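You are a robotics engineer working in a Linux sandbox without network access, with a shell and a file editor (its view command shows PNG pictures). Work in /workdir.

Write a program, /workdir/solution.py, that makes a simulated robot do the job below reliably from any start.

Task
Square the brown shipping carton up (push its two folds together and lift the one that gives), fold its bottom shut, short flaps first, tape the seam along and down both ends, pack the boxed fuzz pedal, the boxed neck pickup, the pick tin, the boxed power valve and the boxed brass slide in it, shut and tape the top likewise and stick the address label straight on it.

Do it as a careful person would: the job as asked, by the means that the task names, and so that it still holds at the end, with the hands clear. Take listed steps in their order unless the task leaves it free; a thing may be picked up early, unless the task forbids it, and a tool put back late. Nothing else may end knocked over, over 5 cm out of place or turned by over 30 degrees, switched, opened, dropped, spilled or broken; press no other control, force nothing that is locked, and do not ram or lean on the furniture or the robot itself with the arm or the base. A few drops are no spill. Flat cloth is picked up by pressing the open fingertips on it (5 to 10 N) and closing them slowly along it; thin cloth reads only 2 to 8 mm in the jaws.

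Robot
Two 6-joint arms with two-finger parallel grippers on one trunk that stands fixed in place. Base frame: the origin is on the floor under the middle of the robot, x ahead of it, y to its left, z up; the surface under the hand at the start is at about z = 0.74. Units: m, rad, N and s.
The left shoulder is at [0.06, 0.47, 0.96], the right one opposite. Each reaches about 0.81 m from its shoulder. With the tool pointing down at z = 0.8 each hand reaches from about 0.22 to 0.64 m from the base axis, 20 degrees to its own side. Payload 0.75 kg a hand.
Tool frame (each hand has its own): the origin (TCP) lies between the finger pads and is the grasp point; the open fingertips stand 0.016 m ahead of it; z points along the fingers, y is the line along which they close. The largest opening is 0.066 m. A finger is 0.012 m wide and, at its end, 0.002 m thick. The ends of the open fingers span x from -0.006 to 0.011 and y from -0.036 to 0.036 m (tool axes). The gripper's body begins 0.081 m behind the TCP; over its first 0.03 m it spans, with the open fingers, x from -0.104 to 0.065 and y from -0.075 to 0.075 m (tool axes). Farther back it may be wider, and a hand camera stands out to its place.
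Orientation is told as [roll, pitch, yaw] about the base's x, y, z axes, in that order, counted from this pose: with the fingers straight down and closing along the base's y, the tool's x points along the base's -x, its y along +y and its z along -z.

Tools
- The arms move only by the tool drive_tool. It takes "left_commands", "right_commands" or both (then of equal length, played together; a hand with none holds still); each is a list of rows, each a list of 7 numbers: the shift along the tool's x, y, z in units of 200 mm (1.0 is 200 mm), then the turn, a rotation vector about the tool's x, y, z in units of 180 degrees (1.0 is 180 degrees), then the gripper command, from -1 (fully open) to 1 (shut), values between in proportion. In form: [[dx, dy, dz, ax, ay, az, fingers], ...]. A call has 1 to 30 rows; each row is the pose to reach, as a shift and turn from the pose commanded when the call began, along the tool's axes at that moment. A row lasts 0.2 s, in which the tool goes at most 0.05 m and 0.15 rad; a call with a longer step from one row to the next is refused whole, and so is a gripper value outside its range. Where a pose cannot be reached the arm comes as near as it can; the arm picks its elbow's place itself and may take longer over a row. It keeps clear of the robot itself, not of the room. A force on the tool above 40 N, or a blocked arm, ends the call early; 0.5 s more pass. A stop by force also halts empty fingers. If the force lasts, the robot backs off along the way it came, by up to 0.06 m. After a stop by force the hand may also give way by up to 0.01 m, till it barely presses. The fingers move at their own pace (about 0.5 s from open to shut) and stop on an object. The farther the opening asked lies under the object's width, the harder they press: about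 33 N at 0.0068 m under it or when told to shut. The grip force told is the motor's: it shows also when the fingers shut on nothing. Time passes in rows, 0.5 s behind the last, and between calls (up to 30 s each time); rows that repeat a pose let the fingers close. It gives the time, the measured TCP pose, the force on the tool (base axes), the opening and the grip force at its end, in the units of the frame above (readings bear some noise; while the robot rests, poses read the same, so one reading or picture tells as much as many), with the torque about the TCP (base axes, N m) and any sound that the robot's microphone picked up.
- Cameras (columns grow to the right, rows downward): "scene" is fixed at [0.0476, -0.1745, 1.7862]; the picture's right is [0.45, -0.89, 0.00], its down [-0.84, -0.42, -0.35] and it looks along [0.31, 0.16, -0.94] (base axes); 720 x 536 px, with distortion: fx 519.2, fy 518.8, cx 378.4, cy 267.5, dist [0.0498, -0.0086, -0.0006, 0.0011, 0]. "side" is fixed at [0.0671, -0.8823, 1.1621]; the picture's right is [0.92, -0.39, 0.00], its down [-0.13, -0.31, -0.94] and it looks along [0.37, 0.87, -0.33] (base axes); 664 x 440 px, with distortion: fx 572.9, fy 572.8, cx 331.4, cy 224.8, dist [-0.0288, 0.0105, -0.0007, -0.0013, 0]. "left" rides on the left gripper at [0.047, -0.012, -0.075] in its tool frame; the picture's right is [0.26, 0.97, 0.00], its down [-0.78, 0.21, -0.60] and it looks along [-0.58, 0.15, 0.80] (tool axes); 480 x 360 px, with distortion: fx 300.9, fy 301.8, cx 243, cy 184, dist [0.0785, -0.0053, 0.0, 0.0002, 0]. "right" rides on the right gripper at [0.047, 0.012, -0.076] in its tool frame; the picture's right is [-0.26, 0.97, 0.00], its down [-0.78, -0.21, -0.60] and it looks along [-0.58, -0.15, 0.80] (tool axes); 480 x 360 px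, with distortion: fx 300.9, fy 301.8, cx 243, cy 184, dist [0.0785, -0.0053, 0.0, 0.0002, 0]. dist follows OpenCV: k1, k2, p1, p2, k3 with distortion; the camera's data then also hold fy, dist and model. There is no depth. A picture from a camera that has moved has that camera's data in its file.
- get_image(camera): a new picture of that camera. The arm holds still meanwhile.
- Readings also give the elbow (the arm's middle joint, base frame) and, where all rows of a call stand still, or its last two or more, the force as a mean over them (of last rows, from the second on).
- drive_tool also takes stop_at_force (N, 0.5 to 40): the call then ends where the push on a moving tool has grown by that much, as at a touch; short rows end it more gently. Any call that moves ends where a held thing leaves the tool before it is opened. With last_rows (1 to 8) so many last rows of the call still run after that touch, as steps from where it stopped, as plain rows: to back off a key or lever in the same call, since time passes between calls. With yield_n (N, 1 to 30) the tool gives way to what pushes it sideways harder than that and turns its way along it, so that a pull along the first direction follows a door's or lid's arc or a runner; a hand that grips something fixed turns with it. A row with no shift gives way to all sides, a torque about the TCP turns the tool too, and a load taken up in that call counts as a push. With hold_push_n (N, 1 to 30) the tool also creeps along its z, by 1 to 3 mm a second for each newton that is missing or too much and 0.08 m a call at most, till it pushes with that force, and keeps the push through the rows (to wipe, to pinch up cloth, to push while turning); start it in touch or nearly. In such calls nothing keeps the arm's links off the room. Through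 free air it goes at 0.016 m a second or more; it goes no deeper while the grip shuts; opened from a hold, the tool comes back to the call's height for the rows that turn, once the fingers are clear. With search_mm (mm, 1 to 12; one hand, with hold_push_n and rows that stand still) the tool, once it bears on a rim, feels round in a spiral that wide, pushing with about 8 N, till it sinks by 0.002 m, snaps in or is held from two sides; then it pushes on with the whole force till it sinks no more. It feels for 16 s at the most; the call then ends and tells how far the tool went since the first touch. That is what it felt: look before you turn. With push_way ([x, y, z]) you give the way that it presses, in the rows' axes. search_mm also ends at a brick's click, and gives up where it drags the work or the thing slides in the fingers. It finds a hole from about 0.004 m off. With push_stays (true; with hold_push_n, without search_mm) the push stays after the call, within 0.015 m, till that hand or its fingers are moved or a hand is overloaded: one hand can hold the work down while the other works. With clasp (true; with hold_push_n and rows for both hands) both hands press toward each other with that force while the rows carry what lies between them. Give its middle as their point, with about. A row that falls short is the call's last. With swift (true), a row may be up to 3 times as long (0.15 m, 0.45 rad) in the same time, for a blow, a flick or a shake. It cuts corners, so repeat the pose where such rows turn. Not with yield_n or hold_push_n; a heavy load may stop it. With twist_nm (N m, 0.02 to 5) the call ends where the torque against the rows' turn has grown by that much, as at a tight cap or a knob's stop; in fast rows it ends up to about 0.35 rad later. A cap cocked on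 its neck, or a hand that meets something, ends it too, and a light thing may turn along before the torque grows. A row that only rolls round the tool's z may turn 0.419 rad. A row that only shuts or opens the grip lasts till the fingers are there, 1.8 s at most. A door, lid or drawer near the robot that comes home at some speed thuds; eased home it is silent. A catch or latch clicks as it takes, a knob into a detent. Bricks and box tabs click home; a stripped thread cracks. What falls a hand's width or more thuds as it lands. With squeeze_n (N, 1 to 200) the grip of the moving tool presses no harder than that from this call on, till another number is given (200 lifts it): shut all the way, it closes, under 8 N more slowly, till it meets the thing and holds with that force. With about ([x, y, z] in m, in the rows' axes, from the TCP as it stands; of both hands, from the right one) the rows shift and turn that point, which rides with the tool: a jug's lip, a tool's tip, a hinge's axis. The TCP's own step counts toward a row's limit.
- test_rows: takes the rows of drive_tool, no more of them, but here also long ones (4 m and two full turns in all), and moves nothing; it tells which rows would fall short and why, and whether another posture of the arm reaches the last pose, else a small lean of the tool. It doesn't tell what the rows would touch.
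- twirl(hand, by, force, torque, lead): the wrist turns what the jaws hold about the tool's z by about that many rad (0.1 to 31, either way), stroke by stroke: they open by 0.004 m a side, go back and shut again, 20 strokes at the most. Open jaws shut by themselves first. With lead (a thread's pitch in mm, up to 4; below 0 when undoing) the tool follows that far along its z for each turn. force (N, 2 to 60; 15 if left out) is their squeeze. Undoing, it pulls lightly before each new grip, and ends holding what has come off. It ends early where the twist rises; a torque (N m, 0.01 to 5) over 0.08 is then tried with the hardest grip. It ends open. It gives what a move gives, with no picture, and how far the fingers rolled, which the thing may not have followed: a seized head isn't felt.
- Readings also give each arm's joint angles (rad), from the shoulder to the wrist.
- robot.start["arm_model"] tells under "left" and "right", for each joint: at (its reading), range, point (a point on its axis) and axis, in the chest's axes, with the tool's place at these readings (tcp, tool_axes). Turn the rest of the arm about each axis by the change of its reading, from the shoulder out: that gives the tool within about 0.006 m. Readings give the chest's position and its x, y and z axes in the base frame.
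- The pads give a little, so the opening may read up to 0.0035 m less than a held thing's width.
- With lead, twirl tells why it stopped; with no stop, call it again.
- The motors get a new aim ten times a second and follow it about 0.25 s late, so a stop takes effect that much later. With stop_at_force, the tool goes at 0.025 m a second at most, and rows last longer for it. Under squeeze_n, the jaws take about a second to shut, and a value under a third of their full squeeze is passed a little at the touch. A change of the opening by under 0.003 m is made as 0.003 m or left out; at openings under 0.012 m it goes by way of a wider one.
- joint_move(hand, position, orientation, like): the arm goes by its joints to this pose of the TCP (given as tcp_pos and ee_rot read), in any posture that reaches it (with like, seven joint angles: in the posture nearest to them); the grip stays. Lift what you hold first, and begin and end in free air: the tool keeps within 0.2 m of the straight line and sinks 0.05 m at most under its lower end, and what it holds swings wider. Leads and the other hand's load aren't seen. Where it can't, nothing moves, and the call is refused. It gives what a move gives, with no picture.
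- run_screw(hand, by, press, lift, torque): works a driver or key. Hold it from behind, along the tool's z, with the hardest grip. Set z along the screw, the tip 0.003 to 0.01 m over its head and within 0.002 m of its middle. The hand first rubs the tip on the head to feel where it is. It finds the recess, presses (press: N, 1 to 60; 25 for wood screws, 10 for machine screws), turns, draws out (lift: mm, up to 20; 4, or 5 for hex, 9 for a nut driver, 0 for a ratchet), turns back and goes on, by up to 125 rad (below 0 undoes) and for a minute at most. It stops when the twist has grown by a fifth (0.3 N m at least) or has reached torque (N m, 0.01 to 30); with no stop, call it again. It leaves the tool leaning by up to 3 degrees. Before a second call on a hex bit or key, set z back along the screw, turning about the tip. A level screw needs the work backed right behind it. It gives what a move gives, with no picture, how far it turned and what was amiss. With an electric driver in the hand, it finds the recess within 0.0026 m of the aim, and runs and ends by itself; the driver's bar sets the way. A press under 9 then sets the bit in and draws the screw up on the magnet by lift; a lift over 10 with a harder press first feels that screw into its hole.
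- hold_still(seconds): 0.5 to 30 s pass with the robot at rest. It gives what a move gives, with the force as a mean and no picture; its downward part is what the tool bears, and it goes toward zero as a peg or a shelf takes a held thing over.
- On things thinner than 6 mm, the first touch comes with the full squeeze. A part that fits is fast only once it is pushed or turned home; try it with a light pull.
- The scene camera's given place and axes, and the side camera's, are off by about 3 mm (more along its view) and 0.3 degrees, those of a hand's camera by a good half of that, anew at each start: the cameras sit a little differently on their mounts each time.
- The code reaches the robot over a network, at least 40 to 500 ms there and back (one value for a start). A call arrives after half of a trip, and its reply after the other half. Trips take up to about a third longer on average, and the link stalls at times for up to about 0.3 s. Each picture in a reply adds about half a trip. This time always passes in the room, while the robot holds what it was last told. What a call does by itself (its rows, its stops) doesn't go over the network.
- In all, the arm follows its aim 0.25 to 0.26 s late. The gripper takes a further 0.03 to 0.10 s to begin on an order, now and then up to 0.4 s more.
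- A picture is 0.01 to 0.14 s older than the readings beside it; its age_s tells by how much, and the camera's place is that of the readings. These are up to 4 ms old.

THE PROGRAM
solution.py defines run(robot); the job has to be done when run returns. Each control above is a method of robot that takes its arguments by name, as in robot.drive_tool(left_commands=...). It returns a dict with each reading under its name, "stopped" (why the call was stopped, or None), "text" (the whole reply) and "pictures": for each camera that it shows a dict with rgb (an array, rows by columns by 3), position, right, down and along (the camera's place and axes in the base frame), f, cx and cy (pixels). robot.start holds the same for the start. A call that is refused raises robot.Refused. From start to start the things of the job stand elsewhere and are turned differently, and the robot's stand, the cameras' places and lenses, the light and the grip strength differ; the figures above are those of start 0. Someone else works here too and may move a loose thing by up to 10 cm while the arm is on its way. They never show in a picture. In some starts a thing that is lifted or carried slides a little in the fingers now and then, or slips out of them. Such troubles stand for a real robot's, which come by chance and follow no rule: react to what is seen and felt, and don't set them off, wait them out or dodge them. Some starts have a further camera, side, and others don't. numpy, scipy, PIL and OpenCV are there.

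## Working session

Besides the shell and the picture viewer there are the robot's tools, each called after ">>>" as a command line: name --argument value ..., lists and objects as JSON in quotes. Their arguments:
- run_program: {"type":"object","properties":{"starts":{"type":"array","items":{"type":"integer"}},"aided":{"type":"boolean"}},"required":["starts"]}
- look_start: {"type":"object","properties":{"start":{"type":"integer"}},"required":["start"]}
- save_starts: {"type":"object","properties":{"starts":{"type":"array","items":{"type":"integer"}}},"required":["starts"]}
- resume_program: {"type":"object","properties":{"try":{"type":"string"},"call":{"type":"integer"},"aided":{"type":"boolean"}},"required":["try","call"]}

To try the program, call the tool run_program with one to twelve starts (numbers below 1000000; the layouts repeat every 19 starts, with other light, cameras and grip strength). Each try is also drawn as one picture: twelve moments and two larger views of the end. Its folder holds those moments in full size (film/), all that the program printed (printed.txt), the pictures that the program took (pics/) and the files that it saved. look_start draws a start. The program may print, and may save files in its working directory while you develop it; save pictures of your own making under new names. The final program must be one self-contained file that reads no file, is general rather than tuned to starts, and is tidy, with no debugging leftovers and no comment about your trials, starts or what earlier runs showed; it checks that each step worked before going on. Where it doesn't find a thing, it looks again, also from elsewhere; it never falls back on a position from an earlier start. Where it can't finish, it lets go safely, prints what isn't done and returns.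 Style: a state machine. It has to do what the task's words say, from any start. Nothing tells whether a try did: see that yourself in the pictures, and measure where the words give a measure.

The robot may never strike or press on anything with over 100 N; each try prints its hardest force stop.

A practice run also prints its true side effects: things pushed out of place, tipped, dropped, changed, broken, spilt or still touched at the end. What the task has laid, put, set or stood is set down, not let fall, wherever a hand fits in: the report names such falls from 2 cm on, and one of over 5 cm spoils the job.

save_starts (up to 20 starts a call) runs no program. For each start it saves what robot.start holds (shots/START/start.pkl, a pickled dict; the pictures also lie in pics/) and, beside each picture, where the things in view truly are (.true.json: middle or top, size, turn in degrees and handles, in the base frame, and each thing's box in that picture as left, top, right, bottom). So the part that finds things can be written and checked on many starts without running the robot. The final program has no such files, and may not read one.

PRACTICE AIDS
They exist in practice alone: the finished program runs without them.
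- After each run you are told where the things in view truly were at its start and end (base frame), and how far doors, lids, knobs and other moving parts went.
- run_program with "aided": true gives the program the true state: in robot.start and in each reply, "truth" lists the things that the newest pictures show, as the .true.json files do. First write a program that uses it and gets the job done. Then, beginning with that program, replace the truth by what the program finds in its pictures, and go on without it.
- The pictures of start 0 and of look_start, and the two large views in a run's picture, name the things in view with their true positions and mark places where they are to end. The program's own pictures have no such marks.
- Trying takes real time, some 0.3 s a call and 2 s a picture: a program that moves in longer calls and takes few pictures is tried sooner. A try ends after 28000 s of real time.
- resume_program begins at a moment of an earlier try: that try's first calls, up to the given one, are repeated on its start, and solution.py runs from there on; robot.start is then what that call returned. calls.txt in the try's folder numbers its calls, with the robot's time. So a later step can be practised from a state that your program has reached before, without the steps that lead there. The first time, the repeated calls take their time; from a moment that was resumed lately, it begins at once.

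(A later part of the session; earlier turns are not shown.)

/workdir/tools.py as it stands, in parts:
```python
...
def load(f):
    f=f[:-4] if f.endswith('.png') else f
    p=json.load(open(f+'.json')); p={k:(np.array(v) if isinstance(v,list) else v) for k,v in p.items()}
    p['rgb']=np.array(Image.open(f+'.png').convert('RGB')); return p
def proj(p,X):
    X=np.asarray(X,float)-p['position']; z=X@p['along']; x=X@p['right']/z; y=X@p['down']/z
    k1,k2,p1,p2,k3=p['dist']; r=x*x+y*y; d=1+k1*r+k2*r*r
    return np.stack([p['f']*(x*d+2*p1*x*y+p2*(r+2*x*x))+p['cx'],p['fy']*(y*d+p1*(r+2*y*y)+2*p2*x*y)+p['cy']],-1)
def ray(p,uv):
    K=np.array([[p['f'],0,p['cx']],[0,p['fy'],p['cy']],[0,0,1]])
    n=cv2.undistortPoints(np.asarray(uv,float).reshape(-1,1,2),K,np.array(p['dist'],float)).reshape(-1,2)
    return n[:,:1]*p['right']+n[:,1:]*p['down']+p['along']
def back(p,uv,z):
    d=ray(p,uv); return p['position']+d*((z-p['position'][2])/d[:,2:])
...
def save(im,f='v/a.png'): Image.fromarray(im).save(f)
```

View /workdir/v/a.png

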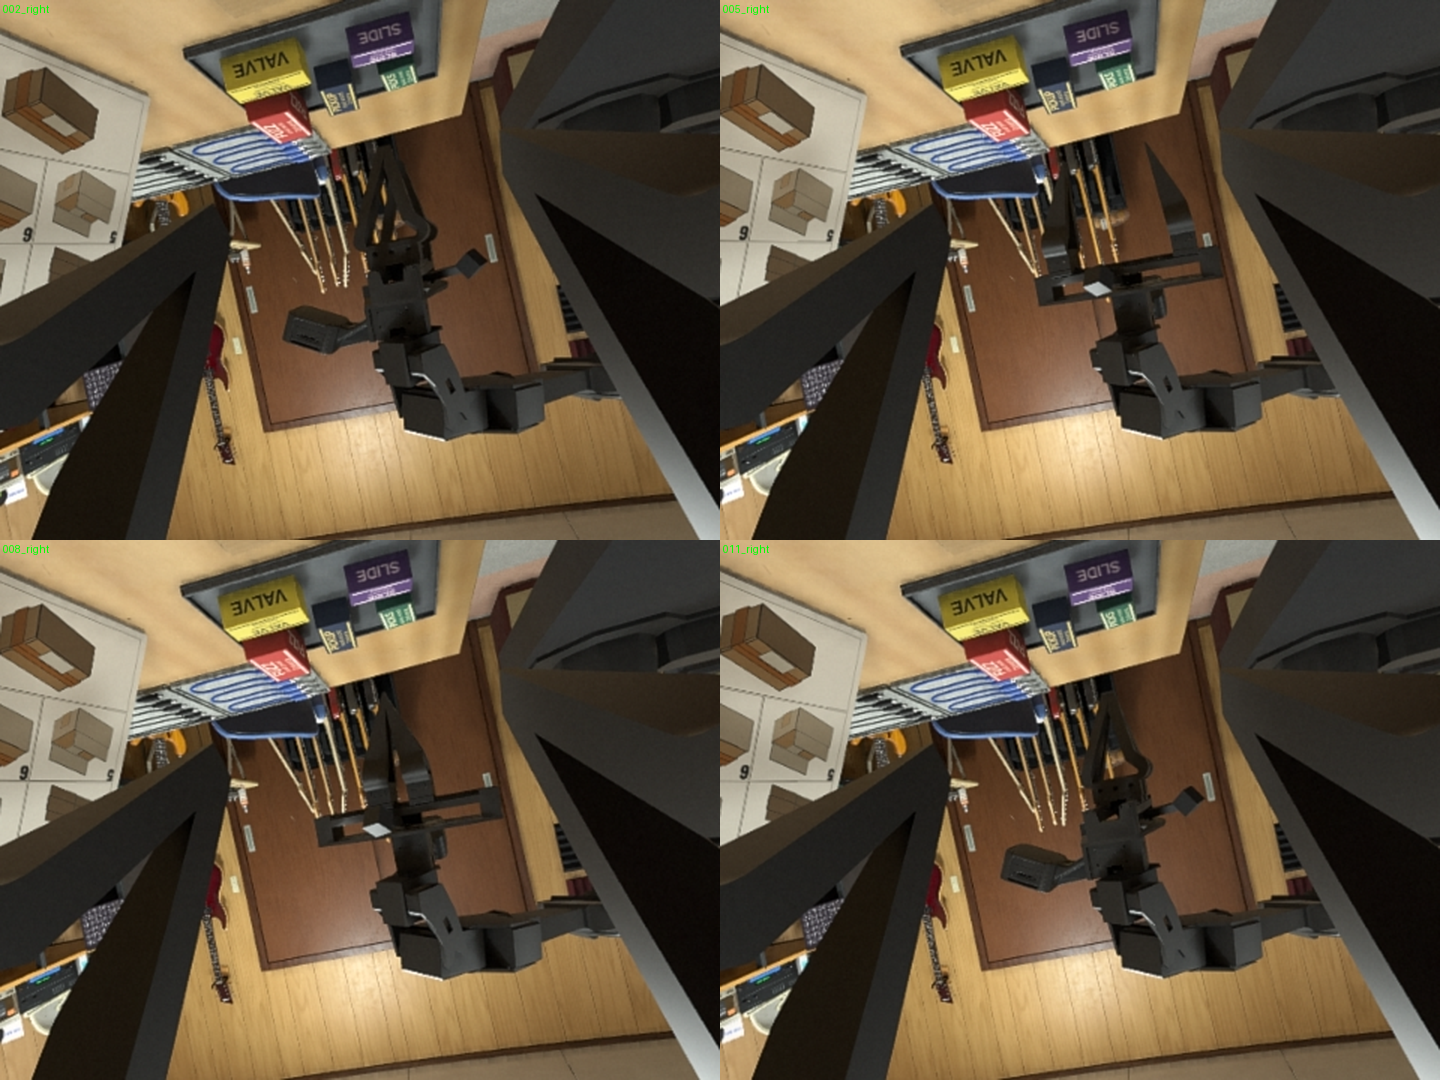

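View /workdir/v/b.png

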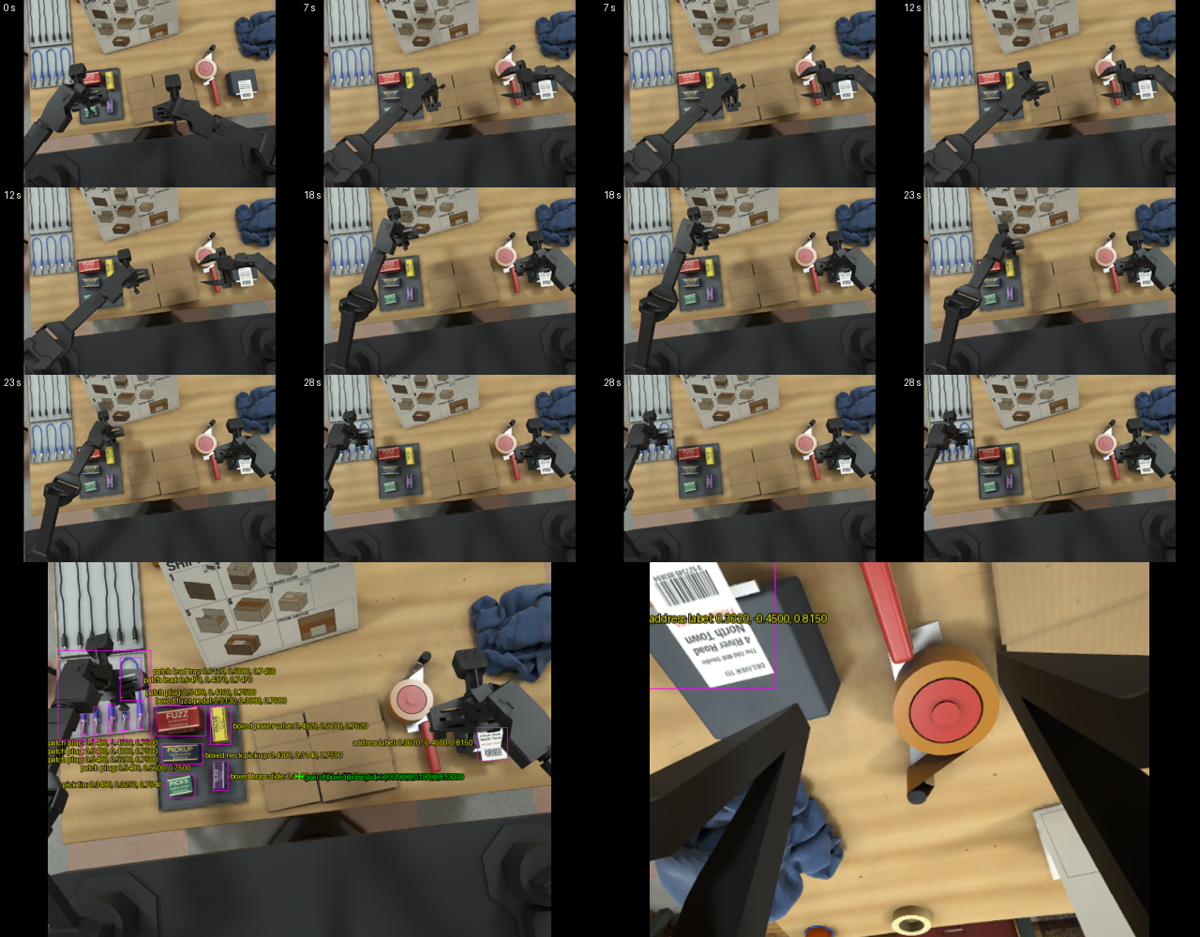

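```bash
cd /workdir; python3 - <<'E'
from tools import *
ims=[]
for k in (5,8,11):
    p=load(f'runs/004_start11/pics/{k:03d}_right');p['rgb']=(255*(p['rgb']/255.)**.55).astype(np.uint8)
    res=.0005;xs=np.arange(-.13,.10,res) if k==11 else np.arange(-.1,.1,res);zs=np.arange(.24,-.04,-res)
    Z,X=np.meshgrid(zs,xs,indexing='ij')
    uv=proj(p,np.stack([.38-X,0*X+.081,.93+Z],-1)).astype(np.float32)
    im=cv2.remap(p['rgb'],uv[...,0],uv[...,1],cv2.INTER_CUBIC);o=im.copy()
    for z in np.arange(-.04,.24,.02):
        r=int(round((.24-z)/res));cv2.line(o,(0,r),(999,r),(0,255,255),1);cv2.putText(im,'%.2f'%z,(0,r),0,.4,(0,255,0))
    for x in np.arange(-.12,.1,.02):
        r=int(round((x-xs[0])/res));cv2.line(o,(r,0),(r,999),(0,255,255),1);cv2.putText(im,'%.0f'%(x*100),(r,12),0,.4,(0,255,0))
    ims.append(cv2.addWeighted(im,.75,o,.25,0))
save(np.hstack(ims))
# platform top front edge by triangulation
for s,c,pts in((1,'side',[(480,135),(489,430)]),(8,'side',[(457,160),(478,430)])):
    p=load(f'shots/{s}/pics/000_{c}');d=ray(p,pts)
    for x in(.17,.18,.19,.2):print(s,x,(p['position']+d*((x-p['position'][0])/d[:,:1]))[:,1:].round(3).tolist())
for s,pts in((0,[(62,213),(630,528)]),):
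    p=load(f'shots/{s}/pics/000_scene')
    for z in(.8,.82,.84,.86):print(z,back(p,pts,z).round(3).tolist())
p=load('shots/1/pics/000_scene')
for z in(.8,.82,.84,.86):print(z,back(p,[(6,353),(400,171)],z).round(3).tolist())
E
```

```text
1 0.17 [[-0.537, 0.833], [0.353, 0.741]]
1 0.18 [[-0.329, 0.885], [0.425, 0.807]]
1 0.19 [[-0.122, 0.937], [0.497, 0.873]]
1 0.2 [[0.085, 0.989], [0.569, 0.939]]
8 0.17 [[-0.74, 0.733], [0.302, 0.569]]
8 0.18 [[-0.567, 0.771], [0.369, 0.624]]
8 0.19 [[-0.395, 0.809], [0.436, 0.678]]
8 0.2 [[-0.222, 0.847], [0.502, 0.733]]
0.8 [[0.187, 0.632, 0.8], [0.149, -0.595, 0.8]]
0.82 [[0.184, 0.616, 0.82], [0.147, -0.587, 0.82]]
0.84 [[0.181, 0.599, 0.84], [0.145, -0.578, 0.84]]
0.86 [[0.178, 0.583, 0.86], [0.143, -0.57, 0.86]]
0.8 [[0.164, -0.632, 0.8], [0.209, 0.183, 0.8]]
0.82 [[0.17, -0.62, 0.82], [0.214, 0.179, 0.82]]
0.84 [[0.176, -0.608, 0.84], [0.22, 0.175, 0.84]]
0.86 [[0.182, -0.597, 0.86], [0.225, 0.171, 0.86]]
```

View /workdir/v/a.png

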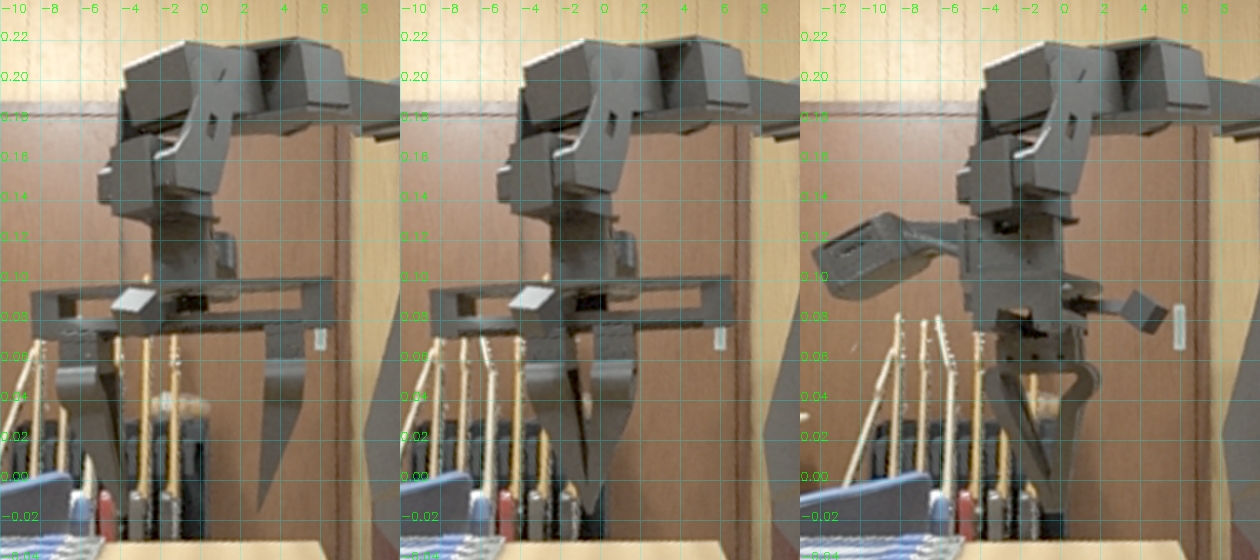

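```bash
cd /workdir
mkdir -p src exp; cat > src/a_geom.py <<'E'
import itertools

import cv2
import numpy as np
from scipy.ndimage import map_coordinates
from scipy.optimize import least_squares
from scipy.spatial.transform import Rotation

TABLE = 0.74
X, Y, Z = np.eye(3)
DEG = np.pi / 180
SIDES = ("left", "right")


class Trouble(Exception):
    """A step did not work out."""


# ---------------------------------------------------------------- geometry

def vec(*values):
    return np.array(values, float)


def unit(v):
    return np.asarray(v, float) / np.linalg.norm(v, axis=-1, keepdims=True)


def norm(v):
    return float(np.linalg.norm(v))


def wrap(angle, period=2 * np.pi):
    return (angle + period / 2) % period - period / 2


def rot(v):
    angle = norm(v)
    if angle < 1e-12:
        return np.eye(3)
    x, y, z = np.asarray(v) / angle
    k = np.array([[0, -z, y], [z, 0, -x], [-y, x, 0]])
    return np.eye(3) + np.sin(angle) * k + (1 - np.cos(angle)) * k @ k


def rotvec(matrix):
    return Rotation.from_matrix(matrix).as_rotvec()


def frame(origin=(0, 0, 0), axes=np.eye(3)):
    pose = np.eye(4)
    pose[:3, :3], pose[:3, 3] = axes, origin
    return pose


def flat_frame(x, y, z, yaw):
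    return frame((x, y, z), rot(Z * yaw))


def yaw_of(pose):
    return np.arctan2(pose[1, 0], pose[0, 0])


def inv(pose):
    return frame(-pose[:3, :3].T @ pose[:3, 3], pose[:3, :3].T)


def apply(pose, points):
    return np.asarray(points, float) @ pose[:3, :3].T + pose[:3, 3]


def shifted(pose, by):
    return frame(by) @ pose


def turned(pose, by, about):
    return frame(about - rot(by) @ about, rot(by)) @ pose


def blend(a, b, t):
    turn = rotvec(b[:3, :3] @ a[:3, :3].T)
    return frame(a[:3, 3] + t * (b[:3, 3] - a[:3, 3]), rot(turn * t) @ a[:3, :3])


def gap(a, b):
    """Distance and angle between two poses."""
    return norm(a[:3, 3] - b[:3, 3]), norm(rotvec(a[:3, :3].T @ b[:3, :3]))


def tool(point, along, closing, ahead=0.0):
    """The tool pose that has the place `ahead` of the TCP at `point`."""
    z = unit(along)
    y = unit(closing - z * np.dot(closing, z))
    return frame(point - z * ahead, np.column_stack([np.cross(y, z), y, z]))

E
cat > src/b_arm.py <<'E'

# ---------------------------------------------------------------- arms

JOINTS = [0, 1, 3, 4, 5, 6]
TIP = 0.016
OPENING = 0.066
REACH = 0.578


class Arm:
    """Kinematics of one arm, with the correction from its readings to its true pose."""

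    def __init__(self, start, side):
        model = start["arm_model"][side]
        chest = np.array(start["chest position"])
        self.side = side
        self.sign = 1 if side == "left" else -1
        self.home = np.array(model["at"])[JOINTS]
        self.limits = np.array(model["range"])[JOINTS]
        self.points = np.array(model["point"])[JOINTS] + chest
        self.axes = unit(np.array(model["axis"])[JOINTS])
        axes = Rotation.from_matrix(np.array(model["tool_axes"]).T).as_matrix()
        self.tcp = frame(np.array(model["tcp"]) + chest, axes)
        self.offset = np.zeros(6)
        self.mount = np.eye(4)
        self.grip = -1.0
        self.read(start)
        self.resync()

    def read(self, reply):
        turn = Rotation.from_euler("xyz", reply[self.side + "_ee_rot"]).as_matrix()
        self.reading = frame(reply[self.side + "_tcp_pos"], turn @ np.diag([-1.0, 1, -1]))
        self.q = self.solve(self.reading, np.array(reply[self.side + "_joint angles"])[JOINTS])[0]
        self.force = np.array(reply[self.side + "_ft_force"])
        self.opening = reply[self.side + "_finger_gap"]

    def resync(self):
        self.command, self.aim_q = self.reading.copy(), self.q + self.offset

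    def chain(self, q):
        """Tool pose, joint places and joint axes at the angles q."""
        turn, shift, places, axes = np.eye(3), np.zeros(3), [], []
        for point, axis, angle in zip(self.points, self.axes, q - self.home):
            places.append(turn @ point + shift)
            axes.append(turn @ axis)
            step = rot(axes[-1] * angle)
            turn, shift = step @ turn, step @ (shift - places[-1]) + places[-1]
        return frame(shift, turn) @ self.tcp, np.array(places), np.array(axes)

    def forward(self, q):
        return self.chain(q)[0]

    def solve(self, pose, q):
        """The joint angles near q for a tool pose, and the error that is left."""
        for _ in range(40):
            now, places, axes = self.chain(q)
            error = np.r_[pose[:3, 3] - now[:3, 3], 0.2 * rotvec(pose[:3, :3] @ now[:3, :3].T)]
            if norm(error) < 2e-5:
                break
            jac = np.vstack([np.cross(axes, now[:3, 3] - places).T, 0.2 * axes.T])
            step = np.linalg.solve(jac.T @ jac + 1e-5 * np.eye(6), jac.T @ error)
            q = q + step * min(1, 0.4 / np.abs(step).max())
        return q, norm(error)

    def slack(self, q):
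        """How far (rad) a posture is from the joints' ends and from a stretched elbow."""
        q = q - self.offset
        stretch = 6 * (REACH - norm(self.chain(q)[1][4] - self.points[1]))
        return min((q - self.limits[:, 0]).min() - 0.04, (self.limits[:, 1] - q).min() - 0.04, stretch)

    def posture(self, pose):
        """The elbow-up posture for a tool pose, with the wrist bent the usual way."""
        wrist = apply(pose, (0, 0, -0.2)) - self.points[1]
        heading = np.arctan2(wrist[1], wrist[0]) * self.axes[0, 2]
        distance = min(norm(wrist), 0.6)
        half = np.arccos(distance / 0.606)
        rise = np.arctan2(wrist[2], norm(wrist[:2]))
        q = vec(heading, 1.374 - rise - half, 2 * half + 0.197, 0, 0, 0)
        now, _, axes = self.chain(q)
        forearm = now[:3, 2]
        bend = np.cross(forearm, pose[:3, 2])
        q[4] = np.arctan2(norm(bend), forearm @ pose[:3, 2])
        q[3] = np.arctan2(axes[3] @ np.cross(axes[4], bend), axes[4] @ bend)
        now, _, axes = self.chain(q)
        q[5] = np.arctan2(axes[5] @ np.cross(now[:3, 1], pose[:3, 1]), now[:3, 1] @ pose[:3, 1])
        q, error = self.solve(pose, q)
        return q if error < 1e-3 else None

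    @property
    def pose(self):
        return self.forward(self.q + self.offset)

    @property
    def aim(self):
        return self.forward(self.aim_q)


def grip_for(opening):
    return float(np.clip(1 - 2 * opening / OPENING, -1, 1))


class Body:
    """Moves both arms along paths given in true poses, and takes pictures."""

    def __init__(self, robot):
        self.robot = robot
        self.left, self.right = (Arm(robot.start, side) for side in SIDES)
        self.arms = {"left": self.left, "right": self.right}
        self.scene_fix = np.eye(4)
        self.reply = robot.start

    def take(self, reply):
        self.reply = reply
        for arm in self.arms.values():
            arm.read(reply)
        return reply

    def play(self, tracks, **options):
        """Runs one list of (joint angles, grip) per arm. Returns why it stopped, or None."""
        count = max(len(track) for track in tracks.values())
        tracks = {s: t + t[-1:] * (count - len(t)) for s, t in tracks.items()}
        for first in range(0, count, 30):
            rows, poses = {}, {}
            for side, track in tracks.items():
                arm, part = self.arms[side], track[first:first + 30]
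                poses[side] = [arm.forward(q - arm.offset) for q, _ in part]
                steps = [inv(arm.command) @ pose for pose in poses[side]]
                rows[side + "_commands"] = [
                    [float(v) for v in (*(step[:3, 3] / 0.2), *(rotvec(step[:3, :3]) / np.pi), grip)]
                    for step, (_, grip) in zip(steps, part)]
            reply = self.take(self.robot.drive_tool(**rows, **options))
            short = [key for key in reply if "out of reach" in key or "short" in key]
            for side, track in tracks.items():
                arm = self.arms[side]
                arm.command = poses[side][-1]
                arm.aim_q, arm.grip = track[first:first + 30][-1]
                if reply["stopped"] or any(side in key for key in short):
                    arm.resync()
            if reply["stopped"] or short:
                return reply["stopped"] or short[0]
        return None

    def line(self, left=None, right=None, speed=0.15, grips=None, **options):
        """Takes the hands in step through poses, on straight lines."""
        paths = {side: [self.arms[side].aim] + (path if isinstance(path, list) else [path])
                 for side, path in zip(SIDES, (left, right)) if path is not None}
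        legs = max(len(path) for path in paths.values()) - 1
        paths = {s: p + p[-1:] * (legs + 1 - len(p)) for s, p in paths.items()}
        lengths = [max(max(d / (0.2 * speed), a / min(0.13, speed), 1e-6)
                       for d, a in (gap(p[k], p[k + 1]) for p in paths.values())) for k in range(legs)]
        marks = np.r_[0, np.cumsum(lengths)]
        times = np.interp(np.linspace(0, marks[-1], int(marks[-1]) + 2)[1:], marks, np.arange(legs + 1))
        tracks = {}
        for side, path in paths.items():
            arm = self.arms[side]
            q, tracks[side] = arm.aim_q, []
            for t in times:
                k = min(int(t), legs - 1)
                q, error = arm.solve(blend(path[k], path[k + 1], t - k), q)
                if error > 1e-3 or arm.slack(q) < -0.035:
                    raise Trouble(f"the {side} hand cannot reach along its way")
                tracks[side].append((q, (grips or {}).get(side, arm.grip)))
        return self.play(tracks, **options)

    def swing(self, left=None, right=None, grips=None):
        """Takes the hands through poses in free air, by their joints."""
        tracks = {}
        for side, path in zip(SIDES, (left, right)):
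            if path is None:
                continue
            arm = self.arms[side]
            q, tracks[side] = arm.aim_q, []
            for pose in path if isinstance(path, list) else [path]:
                goal = pose if pose.ndim == 1 else arm.posture(pose)
                if goal is None or arm.slack(goal) < -0.035:
                    raise Trouble(f"the {side} hand cannot reach its goal")
                fine = [arm.forward(q + (goal - q) * t) for t in np.linspace(0, 1, 21)]
                size = np.array([gap(a, b) for a, b in zip(fine, fine[1:])]) / (0.046, 0.138)
                count = int(max(20 * size.max(), np.abs(goal - q).max() / 0.2)) + 1
                tracks[side] += [(q + (goal - q) * (k + 1) / count, (grips or {}).get(side, arm.grip))
                                 for k in range(count)]
                q = goal
        return self.play(tracks)

    def fingers(self, rows=1, **openings):
        """Sets the openings of the hands named, where they stand."""
        options = {"squeeze_n": openings.pop("squeeze")} if "squeeze" in openings else {}
        return self.play({side: [(self.arms[side].aim_q, grip_for(opening))] * rows
                          for side, opening in openings.items()}, **options)

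    def look(self, camera):
        reply = self.take(self.robot.get_image(camera=camera))
        return View(reply["pictures"][camera], camera, self)

E
cat > src/c_view.py <<'E'

# ---------------------------------------------------------------- cameras

class View:
    """A picture with its camera's calibrated pose."""

    def __init__(self, picture, camera, body):
        self.camera = camera
        self.rgb = np.ascontiguousarray(picture["rgb"])
        self.focal = vec(picture["f"], picture.get("fy", picture["f"]))
        self.centre = vec(picture["cx"], picture["cy"])
        self.dist = np.array(picture.get("dist", np.zeros(5)), float)
        axes = np.column_stack([picture["right"], picture["down"], picture["along"]])
        self.given = frame(picture["position"], Rotation.from_matrix(axes).as_matrix())
        if camera in SIDES:
            arm = body.arms[camera]
            self.q, self.opening = arm.q.copy(), arm.opening
            self.on_tool = inv(arm.reading) @ self.given
        self.place(body)

    def place(self, body):
        if self.camera in SIDES:
            arm = body.arms[self.camera]
            self.pose = arm.forward(self.q + arm.offset) @ self.on_tool @ arm.mount
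        else:
            self.pose = self.given @ body.scene_fix if self.camera == "scene" else self.given

    def project(self, points):
        local = apply(inv(self.pose), points)
        depth = np.maximum(local[..., 2], 1e-3)
        x, y = np.clip(local[..., 0] / depth, -2, 2), np.clip(local[..., 1] / depth, -2, 2)
        k1, k2, p1, p2, _ = self.dist
        r = x * x + y * y
        scale = 1 + k1 * r + k2 * r * r
        bent = np.stack([x * scale + 2 * p1 * x * y + p2 * (r + 2 * x * x),
                         y * scale + p1 * (r + 2 * y * y) + 2 * p2 * x * y], -1)
        return bent * self.focal + self.centre

    def local_rays(self, pixels):
        plain = ((np.asarray(pixels, float) - self.centre) / self.focal).reshape(-1, 1, 2)
        plain = cv2.undistortPoints(plain, np.eye(3), self.dist).reshape(-1, 2)
        return unit(np.c_[plain, np.ones(len(plain))])

    def on_level(self, pixels, height):
        rays = self.local_rays(pixels) @ self.pose[:3, :3].T
        return self.pose[:3, 3] + rays * (height - self.pose[2, 3]) / rays[:, 2:]

    def inside(self, pixels, margin=2):
        size = np.array(self.rgb.shape[1::-1])
        return ((pixels >= margin) & (pixels <= size - 1 - margin)).all(-1)

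    def free(self):
        """Mask of the pixels that the hand's own fingers leave free."""
        mask = np.full(self.rgb.shape[:2], 255, np.uint8)
        if self.camera in SIDES:
            to_base = self.pose @ inv(self.on_tool)
            for sign in (1, -1):
                outline = [(x, sign * (self.opening / 2 + y), z)
                           for z, xs, ys in ((0.017, (-0.005, 0.01), (-0.001, 0.004)),
                                             (-0.01, (-0.013, 0.018), (0, 0.012)),
                                             (-0.05, (-0.026, 0.03), (0.002, 0.025)))
                           for x in xs for y in ys]
                hull = cv2.convexHull(self.project(apply(to_base, outline)).astype(np.int32))
                cv2.fillConvexPoly(mask, hull, 0)
            mask = cv2.erode(mask, np.ones((11, 11), np.uint8))
        return mask

    def sample(self, points, image=None):
        """The picture's values at a grid of points."""
        pixels = self.project(points).astype(np.float32)
        return cv2.remap(self.rgb if image is None else image, pixels[..., 0], pixels[..., 1], cv2.INTER_LINEAR)


def level_grid(xs, ys, height):
    x, y = np.meshgrid(xs, ys, indexing="ij")
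    return np.stack([x, y, np.full_like(x, height)], -1)

E
cat > build.py <<'E'
import sys,glob,base64,zlib
# usage: build.py [exp.py [state.pkl]]
s=''.join(open(f).read() for f in sorted(glob.glob('src/*.py')))
open('lib.py','w').write(s)
if len(sys.argv)>1:
    s+='\n'+open('exp/dbg.py').read()
    if len(sys.argv)>2: s+='\nSTATE=%r\n'%base64.b64encode(zlib.compress(open(sys.argv[2],'rb').read()))
    s+='\n'+open(sys.argv[1]).read()
open('solution.py','w').write(s)
E
cat > exp/dbg.py <<'E'
import pickle,base64,zlib
STATE=None
np.set_printoptions(precision=3,suppress=True,linewidth=200)
def truth(r):
    t=r.get('truth',[]); t=t['things'] if isinstance(t,dict) else t
    return {o['name'].replace('brown shipping carton','c'):o for o in t}
def show(b,tag=''):
    print(tag,'t',b.reply['time_s'],b.reply['stopped'] or '',[k for k in b.reply if 'reach' in k or 'sound' in k or 'short' in k] or '',b.reply.get('sound',''))
    for a in b.arms.values(): print('    ',a.side,'tip',apply(a.pose,(0,0,TIP)),'lag',((a.aim[:3,3]-a.pose[:3,3])*1e3).round(1),'F',a.force,'gap',a.opening,'q',a.q.round(2))
def angles(b,tag=''):
    T=truth(b.reply)
    print(tag,'  '.join('%s %.0f'%(k[2:].replace(' flap','').replace('bottom','B').replace('top','T'),o['now']) for k,o in sorted(T.items()) if 'now' in o), '|',[(k,T[k].get('centre'),T[k].get('yaw'),T[k].get('tilt')) for k in('c','red tape gun') if k in T])
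def save_state(b,name,extra=None):
    d={s:{k:getattr(a,k) for k in vars(a)} for s,a in b.arms.items()};d['scene_fix']=b.scene_fix;d['extra']=extra
    pickle.dump(d,open(name+'.pkl','wb'));print('STATE',name,'t',b.reply['time_s'])
def load_state(robot):
    d=pickle.loads(zlib.decompress(base64.b64decode(STATE)))
    b=Body.__new__(Body);b.robot=robot;b.arms={}
    for s in SIDES:
        a=Arm.__new__(Arm);vars(a).update(d[s]);b.arms[s]=a;setattr(b,s,a)
    b.scene_fix=d['scene_fix'];b.take(robot.start);return b,d['extra']
E
python3 build.py; cat > t1.py <<'E'
from lib import *
import pickle
np.set_printoptions(precision=3,suppress=True,linewidth=200)
class R: start=pickle.load(open('shots/11/start.pkl','rb'))
b=Body(R)
for a in b.arms.values():
    print(a.q,a.posture(a.reading),gap(a.pose,a.reading))
    rng=np.random.default_rng(0);bad=0
    for i in range(200):
        q=np.array([rng.uniform(-1,1),rng.uniform(-.5,1),rng.uniform(.8,2.6),rng.uniform(-2.5,2.5),rng.uniform(.2,2),rng.uniform(-3,3)])
        r=a.posture(a.forward(q)); bad+=r is None or norm(r-q)>.01
    print(bad)
ims=[]
for c in SIDES:
    v=View(R.start['pictures'][c],c,b);im=v.rgb.copy();im[v.free()==0,1]+=80;ims.append(im)
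from PIL import Image;Image.fromarray(np.hstack(ims)).save('v/a.png')
E
python3 t1.py
```

```text
[0.701 0.106 1.491 0.002 1.567 0.698] [0.701 0.106 1.491 0.002 1.566 0.698] (2.9487654575684095e-07, 2.3627995976905915e-07)
0
[1.067 0.367 1.064 0.002 1.732 1.059] [1.067 0.367 1.065 0.002 1.732 1.059] (2.2420435035371446e-07, 8.547084613092655e-07)
0
```

View /workdir/v/a.png

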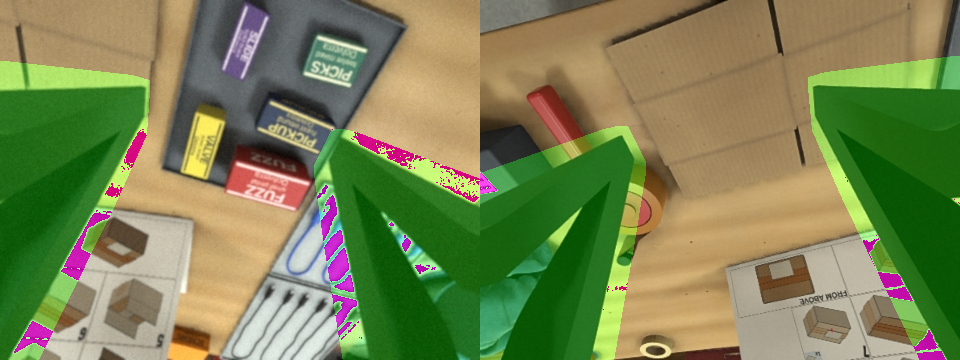

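```bash
cd /workdir; cat > exp/cal.py <<'E'
def hand_points(pose):
    return apply(pose,[(0,.036,.016),(0,-.036,.016),(0,.075,-.09),(0,-.075,-.09),(-.115,0,-.1),(.065,0,-.08),(0,0,-.2)])
def run(robot):
    b=Body(robot);rng=np.random.default_rng(3);views=[]
    b.swing(*[tool(vec(.33,.47*s,1.05),-Z,Y) for s in(1,-1)]);views.append(b.look('scene'))
    plans={}
    for a in b.arms.values():
        L=[]
        while len(L)<16:
            c=[vec(.42,.3*a.sign,.76),vec(.42,.1*a.sign,.76),vec(.66,0,.83)][len(L)%3]
            along=unit(vec(rng.uniform(-.5,1),-a.sign*rng.uniform(-.3,1.5),-rng.uniform(.1,1)))
            Rm=rot(along*rng.uniform(-1.6,1.6))@tool(vec(0,0,0),along,np.cross(Z,along))[:3,:3]
            al=Rm@vec(-.58,0,.8)
            if al[2]>-.35: continue
            P=frame(c-al*rng.uniform(.28,.4)-Rm@vec(.047,0,-.075),Rm);q=a.posture(P)
            if q is None or a.slack(q)<.1 or q[4]<.35 or abs(q[3])>1.9: continue
            H=hand_points(P)
            if H[:,2].min()<.93 or H[:,0].max()>.52 or (H[:,1]*a.sign).min()<.06 or H[:,0].min()<.12: continue
            L.append(q)
        o=[];cur=a.aim_q
        while L:
            k=int(np.argmin([np.abs(q-cur).max() for q in L]));cur=L.pop(k);o.append(cur)
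        plans[a.side]=o
    log=[]
    for ql,qr in zip(plans['left'],plans['right']):
        s=b.swing(ql,qr)
        if s: show(b,s)
        views+= [b.look('left'),b.look('right')]
        log.append({a.side:(a.q,a.aim_q,a.force,np.array(b.reply[a.side+'_ft_torque'])) for a in b.arms.values()})
    pickle.dump(([vars(v) for v in views],log),open('views.pkl','wb'))
E
python3 build.py exp/cal.py
```

```text
(no output)
```

>>> run_program --starts '[11]'

```text
start 11: the program crashed; ended at 3 s after 2 calls; force stops 0; side effects: none; picture: runs/005_start11/film.png
truly, at the start (base frame, m): brown shipping carton middle [0.384, 0.023, 0.742], turned -85.0 degrees; boxed fuzz pedal middle [0.515, 0.307, 0.768], turned -88.0 degrees; brown shipping carton inside top [0.339, 0.019, 0.813], turned -85.0 degrees; boxed neck pickup middle [0.432, 0.312, 0.759], turned -93.0 degrees; pick tin middle [0.35, 0.322, 0.754], turned -85.0 degrees; boxed power valve middle [0.495, 0.209, 0.762], turned 1.0 degrees; boxed brass slide middle [0.365, 0.22, 0.759], turned -4.0 degrees; address label middle [0.362, -0.45, 0.815], turned -90.0 degrees; brown shipping carton back bottom flap middle [0.309, -0.124, 0.751], turned to 0.0 degrees (shut 90.0, open 0.0); order tray middle [0.43, 0.272, 0.746], turned -90.0 degrees; brown shipping carton right bottom flap middle [0.316, -0.153, 0.744], turned to -0.0 degrees (shut 90.0, open 0.0); brown shipping carton front bottom flap middle [0.298, 0.016, 0.742], turned to 0.0 degrees (shut 90.0, open 0.0); brown shipping carton back wall middle [0.395, -0.117, 0.751], turned to 178.0 degrees (shut 90.0, open 0.0); brown shipping carton left bottom flap middle [0.299, 0.046, 0.748], turned to 0.0 degrees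 (shut 90.0, open 0.0); brown shipping carton left wall middle [0.381, 0.053, 0.748], turned to 2.0 degrees (shut 90.0, open 0.0); brown shipping carton left top flap middle [0.463, 0.06, 0.748], turned to 0.0 degrees (shut 90.0, open 0.0)
truly, at the end (base frame, m): brown shipping carton middle [0.384, 0.023, 0.742], turned -85.0 degrees; boxed fuzz pedal middle [0.515, 0.307, 0.768], turned -88.0 degrees; brown shipping carton inside top [0.339, 0.019, 0.813], turned -85.0 degrees; boxed neck pickup middle [0.432, 0.312, 0.759], turned -93.0 degrees; pick tin middle [0.35, 0.322, 0.754], turned -85.0 degrees; boxed power valve middle [0.495, 0.209, 0.762], turned 1.0 degrees; boxed brass slide middle [0.365, 0.22, 0.759], turned -4.0 degrees; address label middle [0.362, -0.45, 0.815], turned -90.0 degrees; label feeder middle [0.4, -0.45, 0.777], turned -90.0 degrees; red tape gun middle [0.457, -0.294, 0.769], turned 3.0 degrees; patch plug middle [0.548, 0.456, 0.75], turned -90.0 degrees; patch plug middle [0.548, 0.488, 0.75], turned -90.0 degrees; order tray middle [0.43, 0.272, 0.746], turned -90.0 degrees; patch plug middle [0.548, 0.416, 0.75], turned -90.0 degrees; patch plug middle [0.548, 0.528, 0.75], turned -90.0 degrees; patch plug middle [0.548, 0.56, 0.75], turned -90.0 degrees
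truly, parts that move: brown shipping carton back bottom flap turns from 90 (shut) to 0 (open) degrees: 0 at the start, 0 to 0 on the way, 0 at the end; brown shipping carton right bottom flap turns from 90 (shut) to 0 (open) degrees: -0 at the start, -0 to -0 on the way, -0 at the end; brown shipping carton front bottom flap turns from 90 (shut) to 0 (open) degrees: 0 at the start, 0 to 0 on the way, 0 at the end; brown shipping carton back wall turns from 90 (shut) to 0 (open) degrees: 178 at the start, 178 to 178 on the way, 178 at the end; brown shipping carton left bottom flap turns from 90 (shut) to 0 (open) degrees: 0 at the start, 0 to 0 on the way, 0 at the end; brown shipping carton left wall turns from 90 (shut) to 0 (open) degrees: 2 at the start, 2 to 2 on the way, 2 at the end; brown shipping carton left top flap turns from 90 (shut) to 0 (open) degrees: 0 at the start, 0 to 0 on the way, 0 at the end
Traceback (most recent call last):
  File "solution.py", line 394, in run
    b.swing(*[tool(vec(.33,.47*s,1.05),-Z,Y) for s in(1,-1)]);views.append(b.look('scene'))
                                                                           ~~~~~~^^^^^^^^^
  File "solution.py", line 287, in look
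    reply = self.take(self.robot.get_image(camera=camera))
  File "solution.py", line 210, in take
    arm.read(reply)
    ~~~~~~~~^^^^^^^
  File "solution.py", line 126, in read
    turn = Rotation.from_euler("xyz", reply[self.side + "_ee_rot"]).as_matrix()
                                      ~~~~~^^^^^^^^^^^^^^^^^^^^^^^
KeyError: 'left_ee_rot'
```

```bash
cd /workdir; python3 - <<'E'
s=open('src/b_arm.py').read()
s=s.replace('''        reply = self.take(self.robot.get_image(camera=camera))
        return View(reply["pictures"][camera], camera, self)''','''        return View(self.robot.get_image(camera=camera)["pictures"][camera], camera, self)''')
s=s.replace('''        self.read(start)
        self.resync()''','''        self.read(start)
        self.resync()
        self.camera = inv(self.reading) @ camera_pose(start["pictures"][side])''')
s=s.replace('''class Arm:''','''def camera_pose(picture):
    axes = np.column_stack([picture["right"], picture["down"], picture["along"]])
    return frame(picture["position"], Rotation.from_matrix(axes).as_matrix())


class Arm:''')
open('src/b_arm.py','w').write(s)
s=open('src/c_view.py').read()
s=s.replace('''        axes = np.column_stack([picture["right"], picture["down"], picture["along"]])
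        self.given = frame(picture["position"], Rotation.from_matrix(axes).as_matrix())
''','''        self.given = camera_pose(picture)
''')
s=s.replace('''            self.q, self.opening = arm.q.copy(), arm.opening
            self.on_tool = inv(arm.reading) @ self.given
''','''            self.on_tool, self.opening = arm.camera, arm.opening
            self.q = arm.solve(self.given @ inv(arm.camera), arm.q)[0]
''')
open('src/c_view.py','w').write(s)
E
cat >> exp/dbg.py <<'E'
_look=Body.look
def _l(self,camera):
    r=self.robot.get_image(camera=camera); self.seen=r
    return View(r['pictures'][camera],camera,self)
Body.look=_l
E
sed -i 's/T=truth(b.reply)/T=truth(b.reply);T.update(truth(getattr(b,"seen",{})))/' exp/dbg.py
python3 build.py exp/cal.py
```

```text
(no output)
```

>>> run_program --starts '[11]' --aided true

```text
start 11: the program ran to its end; ended at 54 s after 50 calls; force stops 0; side effects: none; picture: runs/006_start11/film.png
truly, at the start (base frame, m): brown shipping carton middle [0.384, 0.023, 0.742], turned -85.0 degrees; boxed fuzz pedal middle [0.515, 0.307, 0.768], turned -88.0 degrees; brown shipping carton inside top [0.339, 0.019, 0.813], turned -85.0 degrees; boxed neck pickup middle [0.432, 0.312, 0.759], turned -93.0 degrees; pick tin middle [0.35, 0.322, 0.754], turned -85.0 degrees; boxed power valve middle [0.495, 0.209, 0.762], turned 1.0 degrees; boxed brass slide middle [0.365, 0.22, 0.759], turned -4.0 degrees; address label middle [0.362, -0.45, 0.815], turned -90.0 degrees; brown shipping carton back bottom flap middle [0.309, -0.124, 0.751], turned to 0.0 degrees (shut 90.0, open 0.0); order tray middle [0.43, 0.272, 0.746], turned -90.0 degrees; brown shipping carton right bottom flap middle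 [0.316, -0.153, 0.744], turned to -0.0 degrees (shut 90.0, open 0.0); brown shipping carton front bottom flap middle [0.298, 0.016, 0.742], turned to 0.0 degrees (shut 90.0, open 0.0); brown shipping carton back wall middle [0.395, -0.117, 0.751], turned to 178.0 degrees (shut 90.0, open 0.0); brown shipping carton left bottom flap middle [0.299, 0.046, 0.748], turned to 0.0 degrees (shut 90.0, open 0.0); brown shipping carton left wall middle [0.381, 0.053, 0.748], turned to 2.0 degrees (shut 90.0, open 0.0); brown shipping carton left top flap middle [0.463, 0.06, 0.748], turned to 0.0 degrees (shut 90.0, open 0.0)
truly, at the end (base frame, m): brown shipping carton middle [0.384, 0.023, 0.742], turned -85.0 degrees; boxed fuzz pedal middle [0.515, 0.307, 0.768], turned -88.0 degrees; brown shipping carton inside top [0.339, 0.019, 0.813], turned -85.0 degrees; boxed neck pickup middle [0.432, 0.312, 0.759], turned -93.0 degrees; pick tin middle [0.35, 0.322, 0.754], turned -85.0 degrees; boxed power valve middle [0.495, 0.209, 0.762], turned 1.0 degrees; boxed brass slide middle [0.365, 0.22, 0.759], turned -4.0 degrees; address label middle [0.362, -0.45, 0.815], turned -90.0 degrees; label feeder middle [0.4, -0.45, 0.777], turned -90.0 degrees; patch plug middle [0.548, 0.456, 0.75], turned -90.0 degrees; patch plug middle [0.548, 0.488, 0.75], turned -90.0 degrees; patch plug middle [0.548, 0.416, 0.75], turned -90.0 degrees; patch plug middle [0.548, 0.528, 0.75], turned -90.0 degrees; patch plug middle [0.548, 0.56, 0.75], turned -90.0 degrees; order tray middle [0.43, 0.272, 0.746], turned -90.0 degrees; patch lead tray middle [0.612, 0.508, 0.745], turned -90.0 degrees
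truly, parts that move: brown shipping carton back bottom flap turns from 90 (shut) to 0 (open) degrees: 0 at the start, 0 to 0 on the way, 0 at the end; brown shipping carton right bottom flap turns from 90 (shut) to 0 (open) degrees: -0 at the start, -0 to -0 on the way, -0 at the end; brown shipping carton front bottom flap turns from 90 (shut) to 0 (open) degrees: 0 at the start, 0 to 0 on the way, 0 at the end; brown shipping carton back wall turns from 90 (shut) to 0 (open) degrees: 178 at the start, 178 to 178 on the way, 178 at the end; brown shipping carton left bottom flap turns from 90 (shut) to 0 (open) degrees: 0 at the start, 0 to 0 on the way, 0 at the end; brown shipping carton left wall turns from 90 (shut) to 0 (open) degrees: 2 at the start, 2 to 2 on the way, 2 at the end; brown shipping carton left top flap turns from 90 (shut) to 0 (open) degrees: 0 at the start, 0 to 0 on the way, 0 at the end; brown shipping carton front top flap turns from 90 (shut) to 0 (open) degrees: 0 at the start, 0 to 0 on the way, 0 at the end
```

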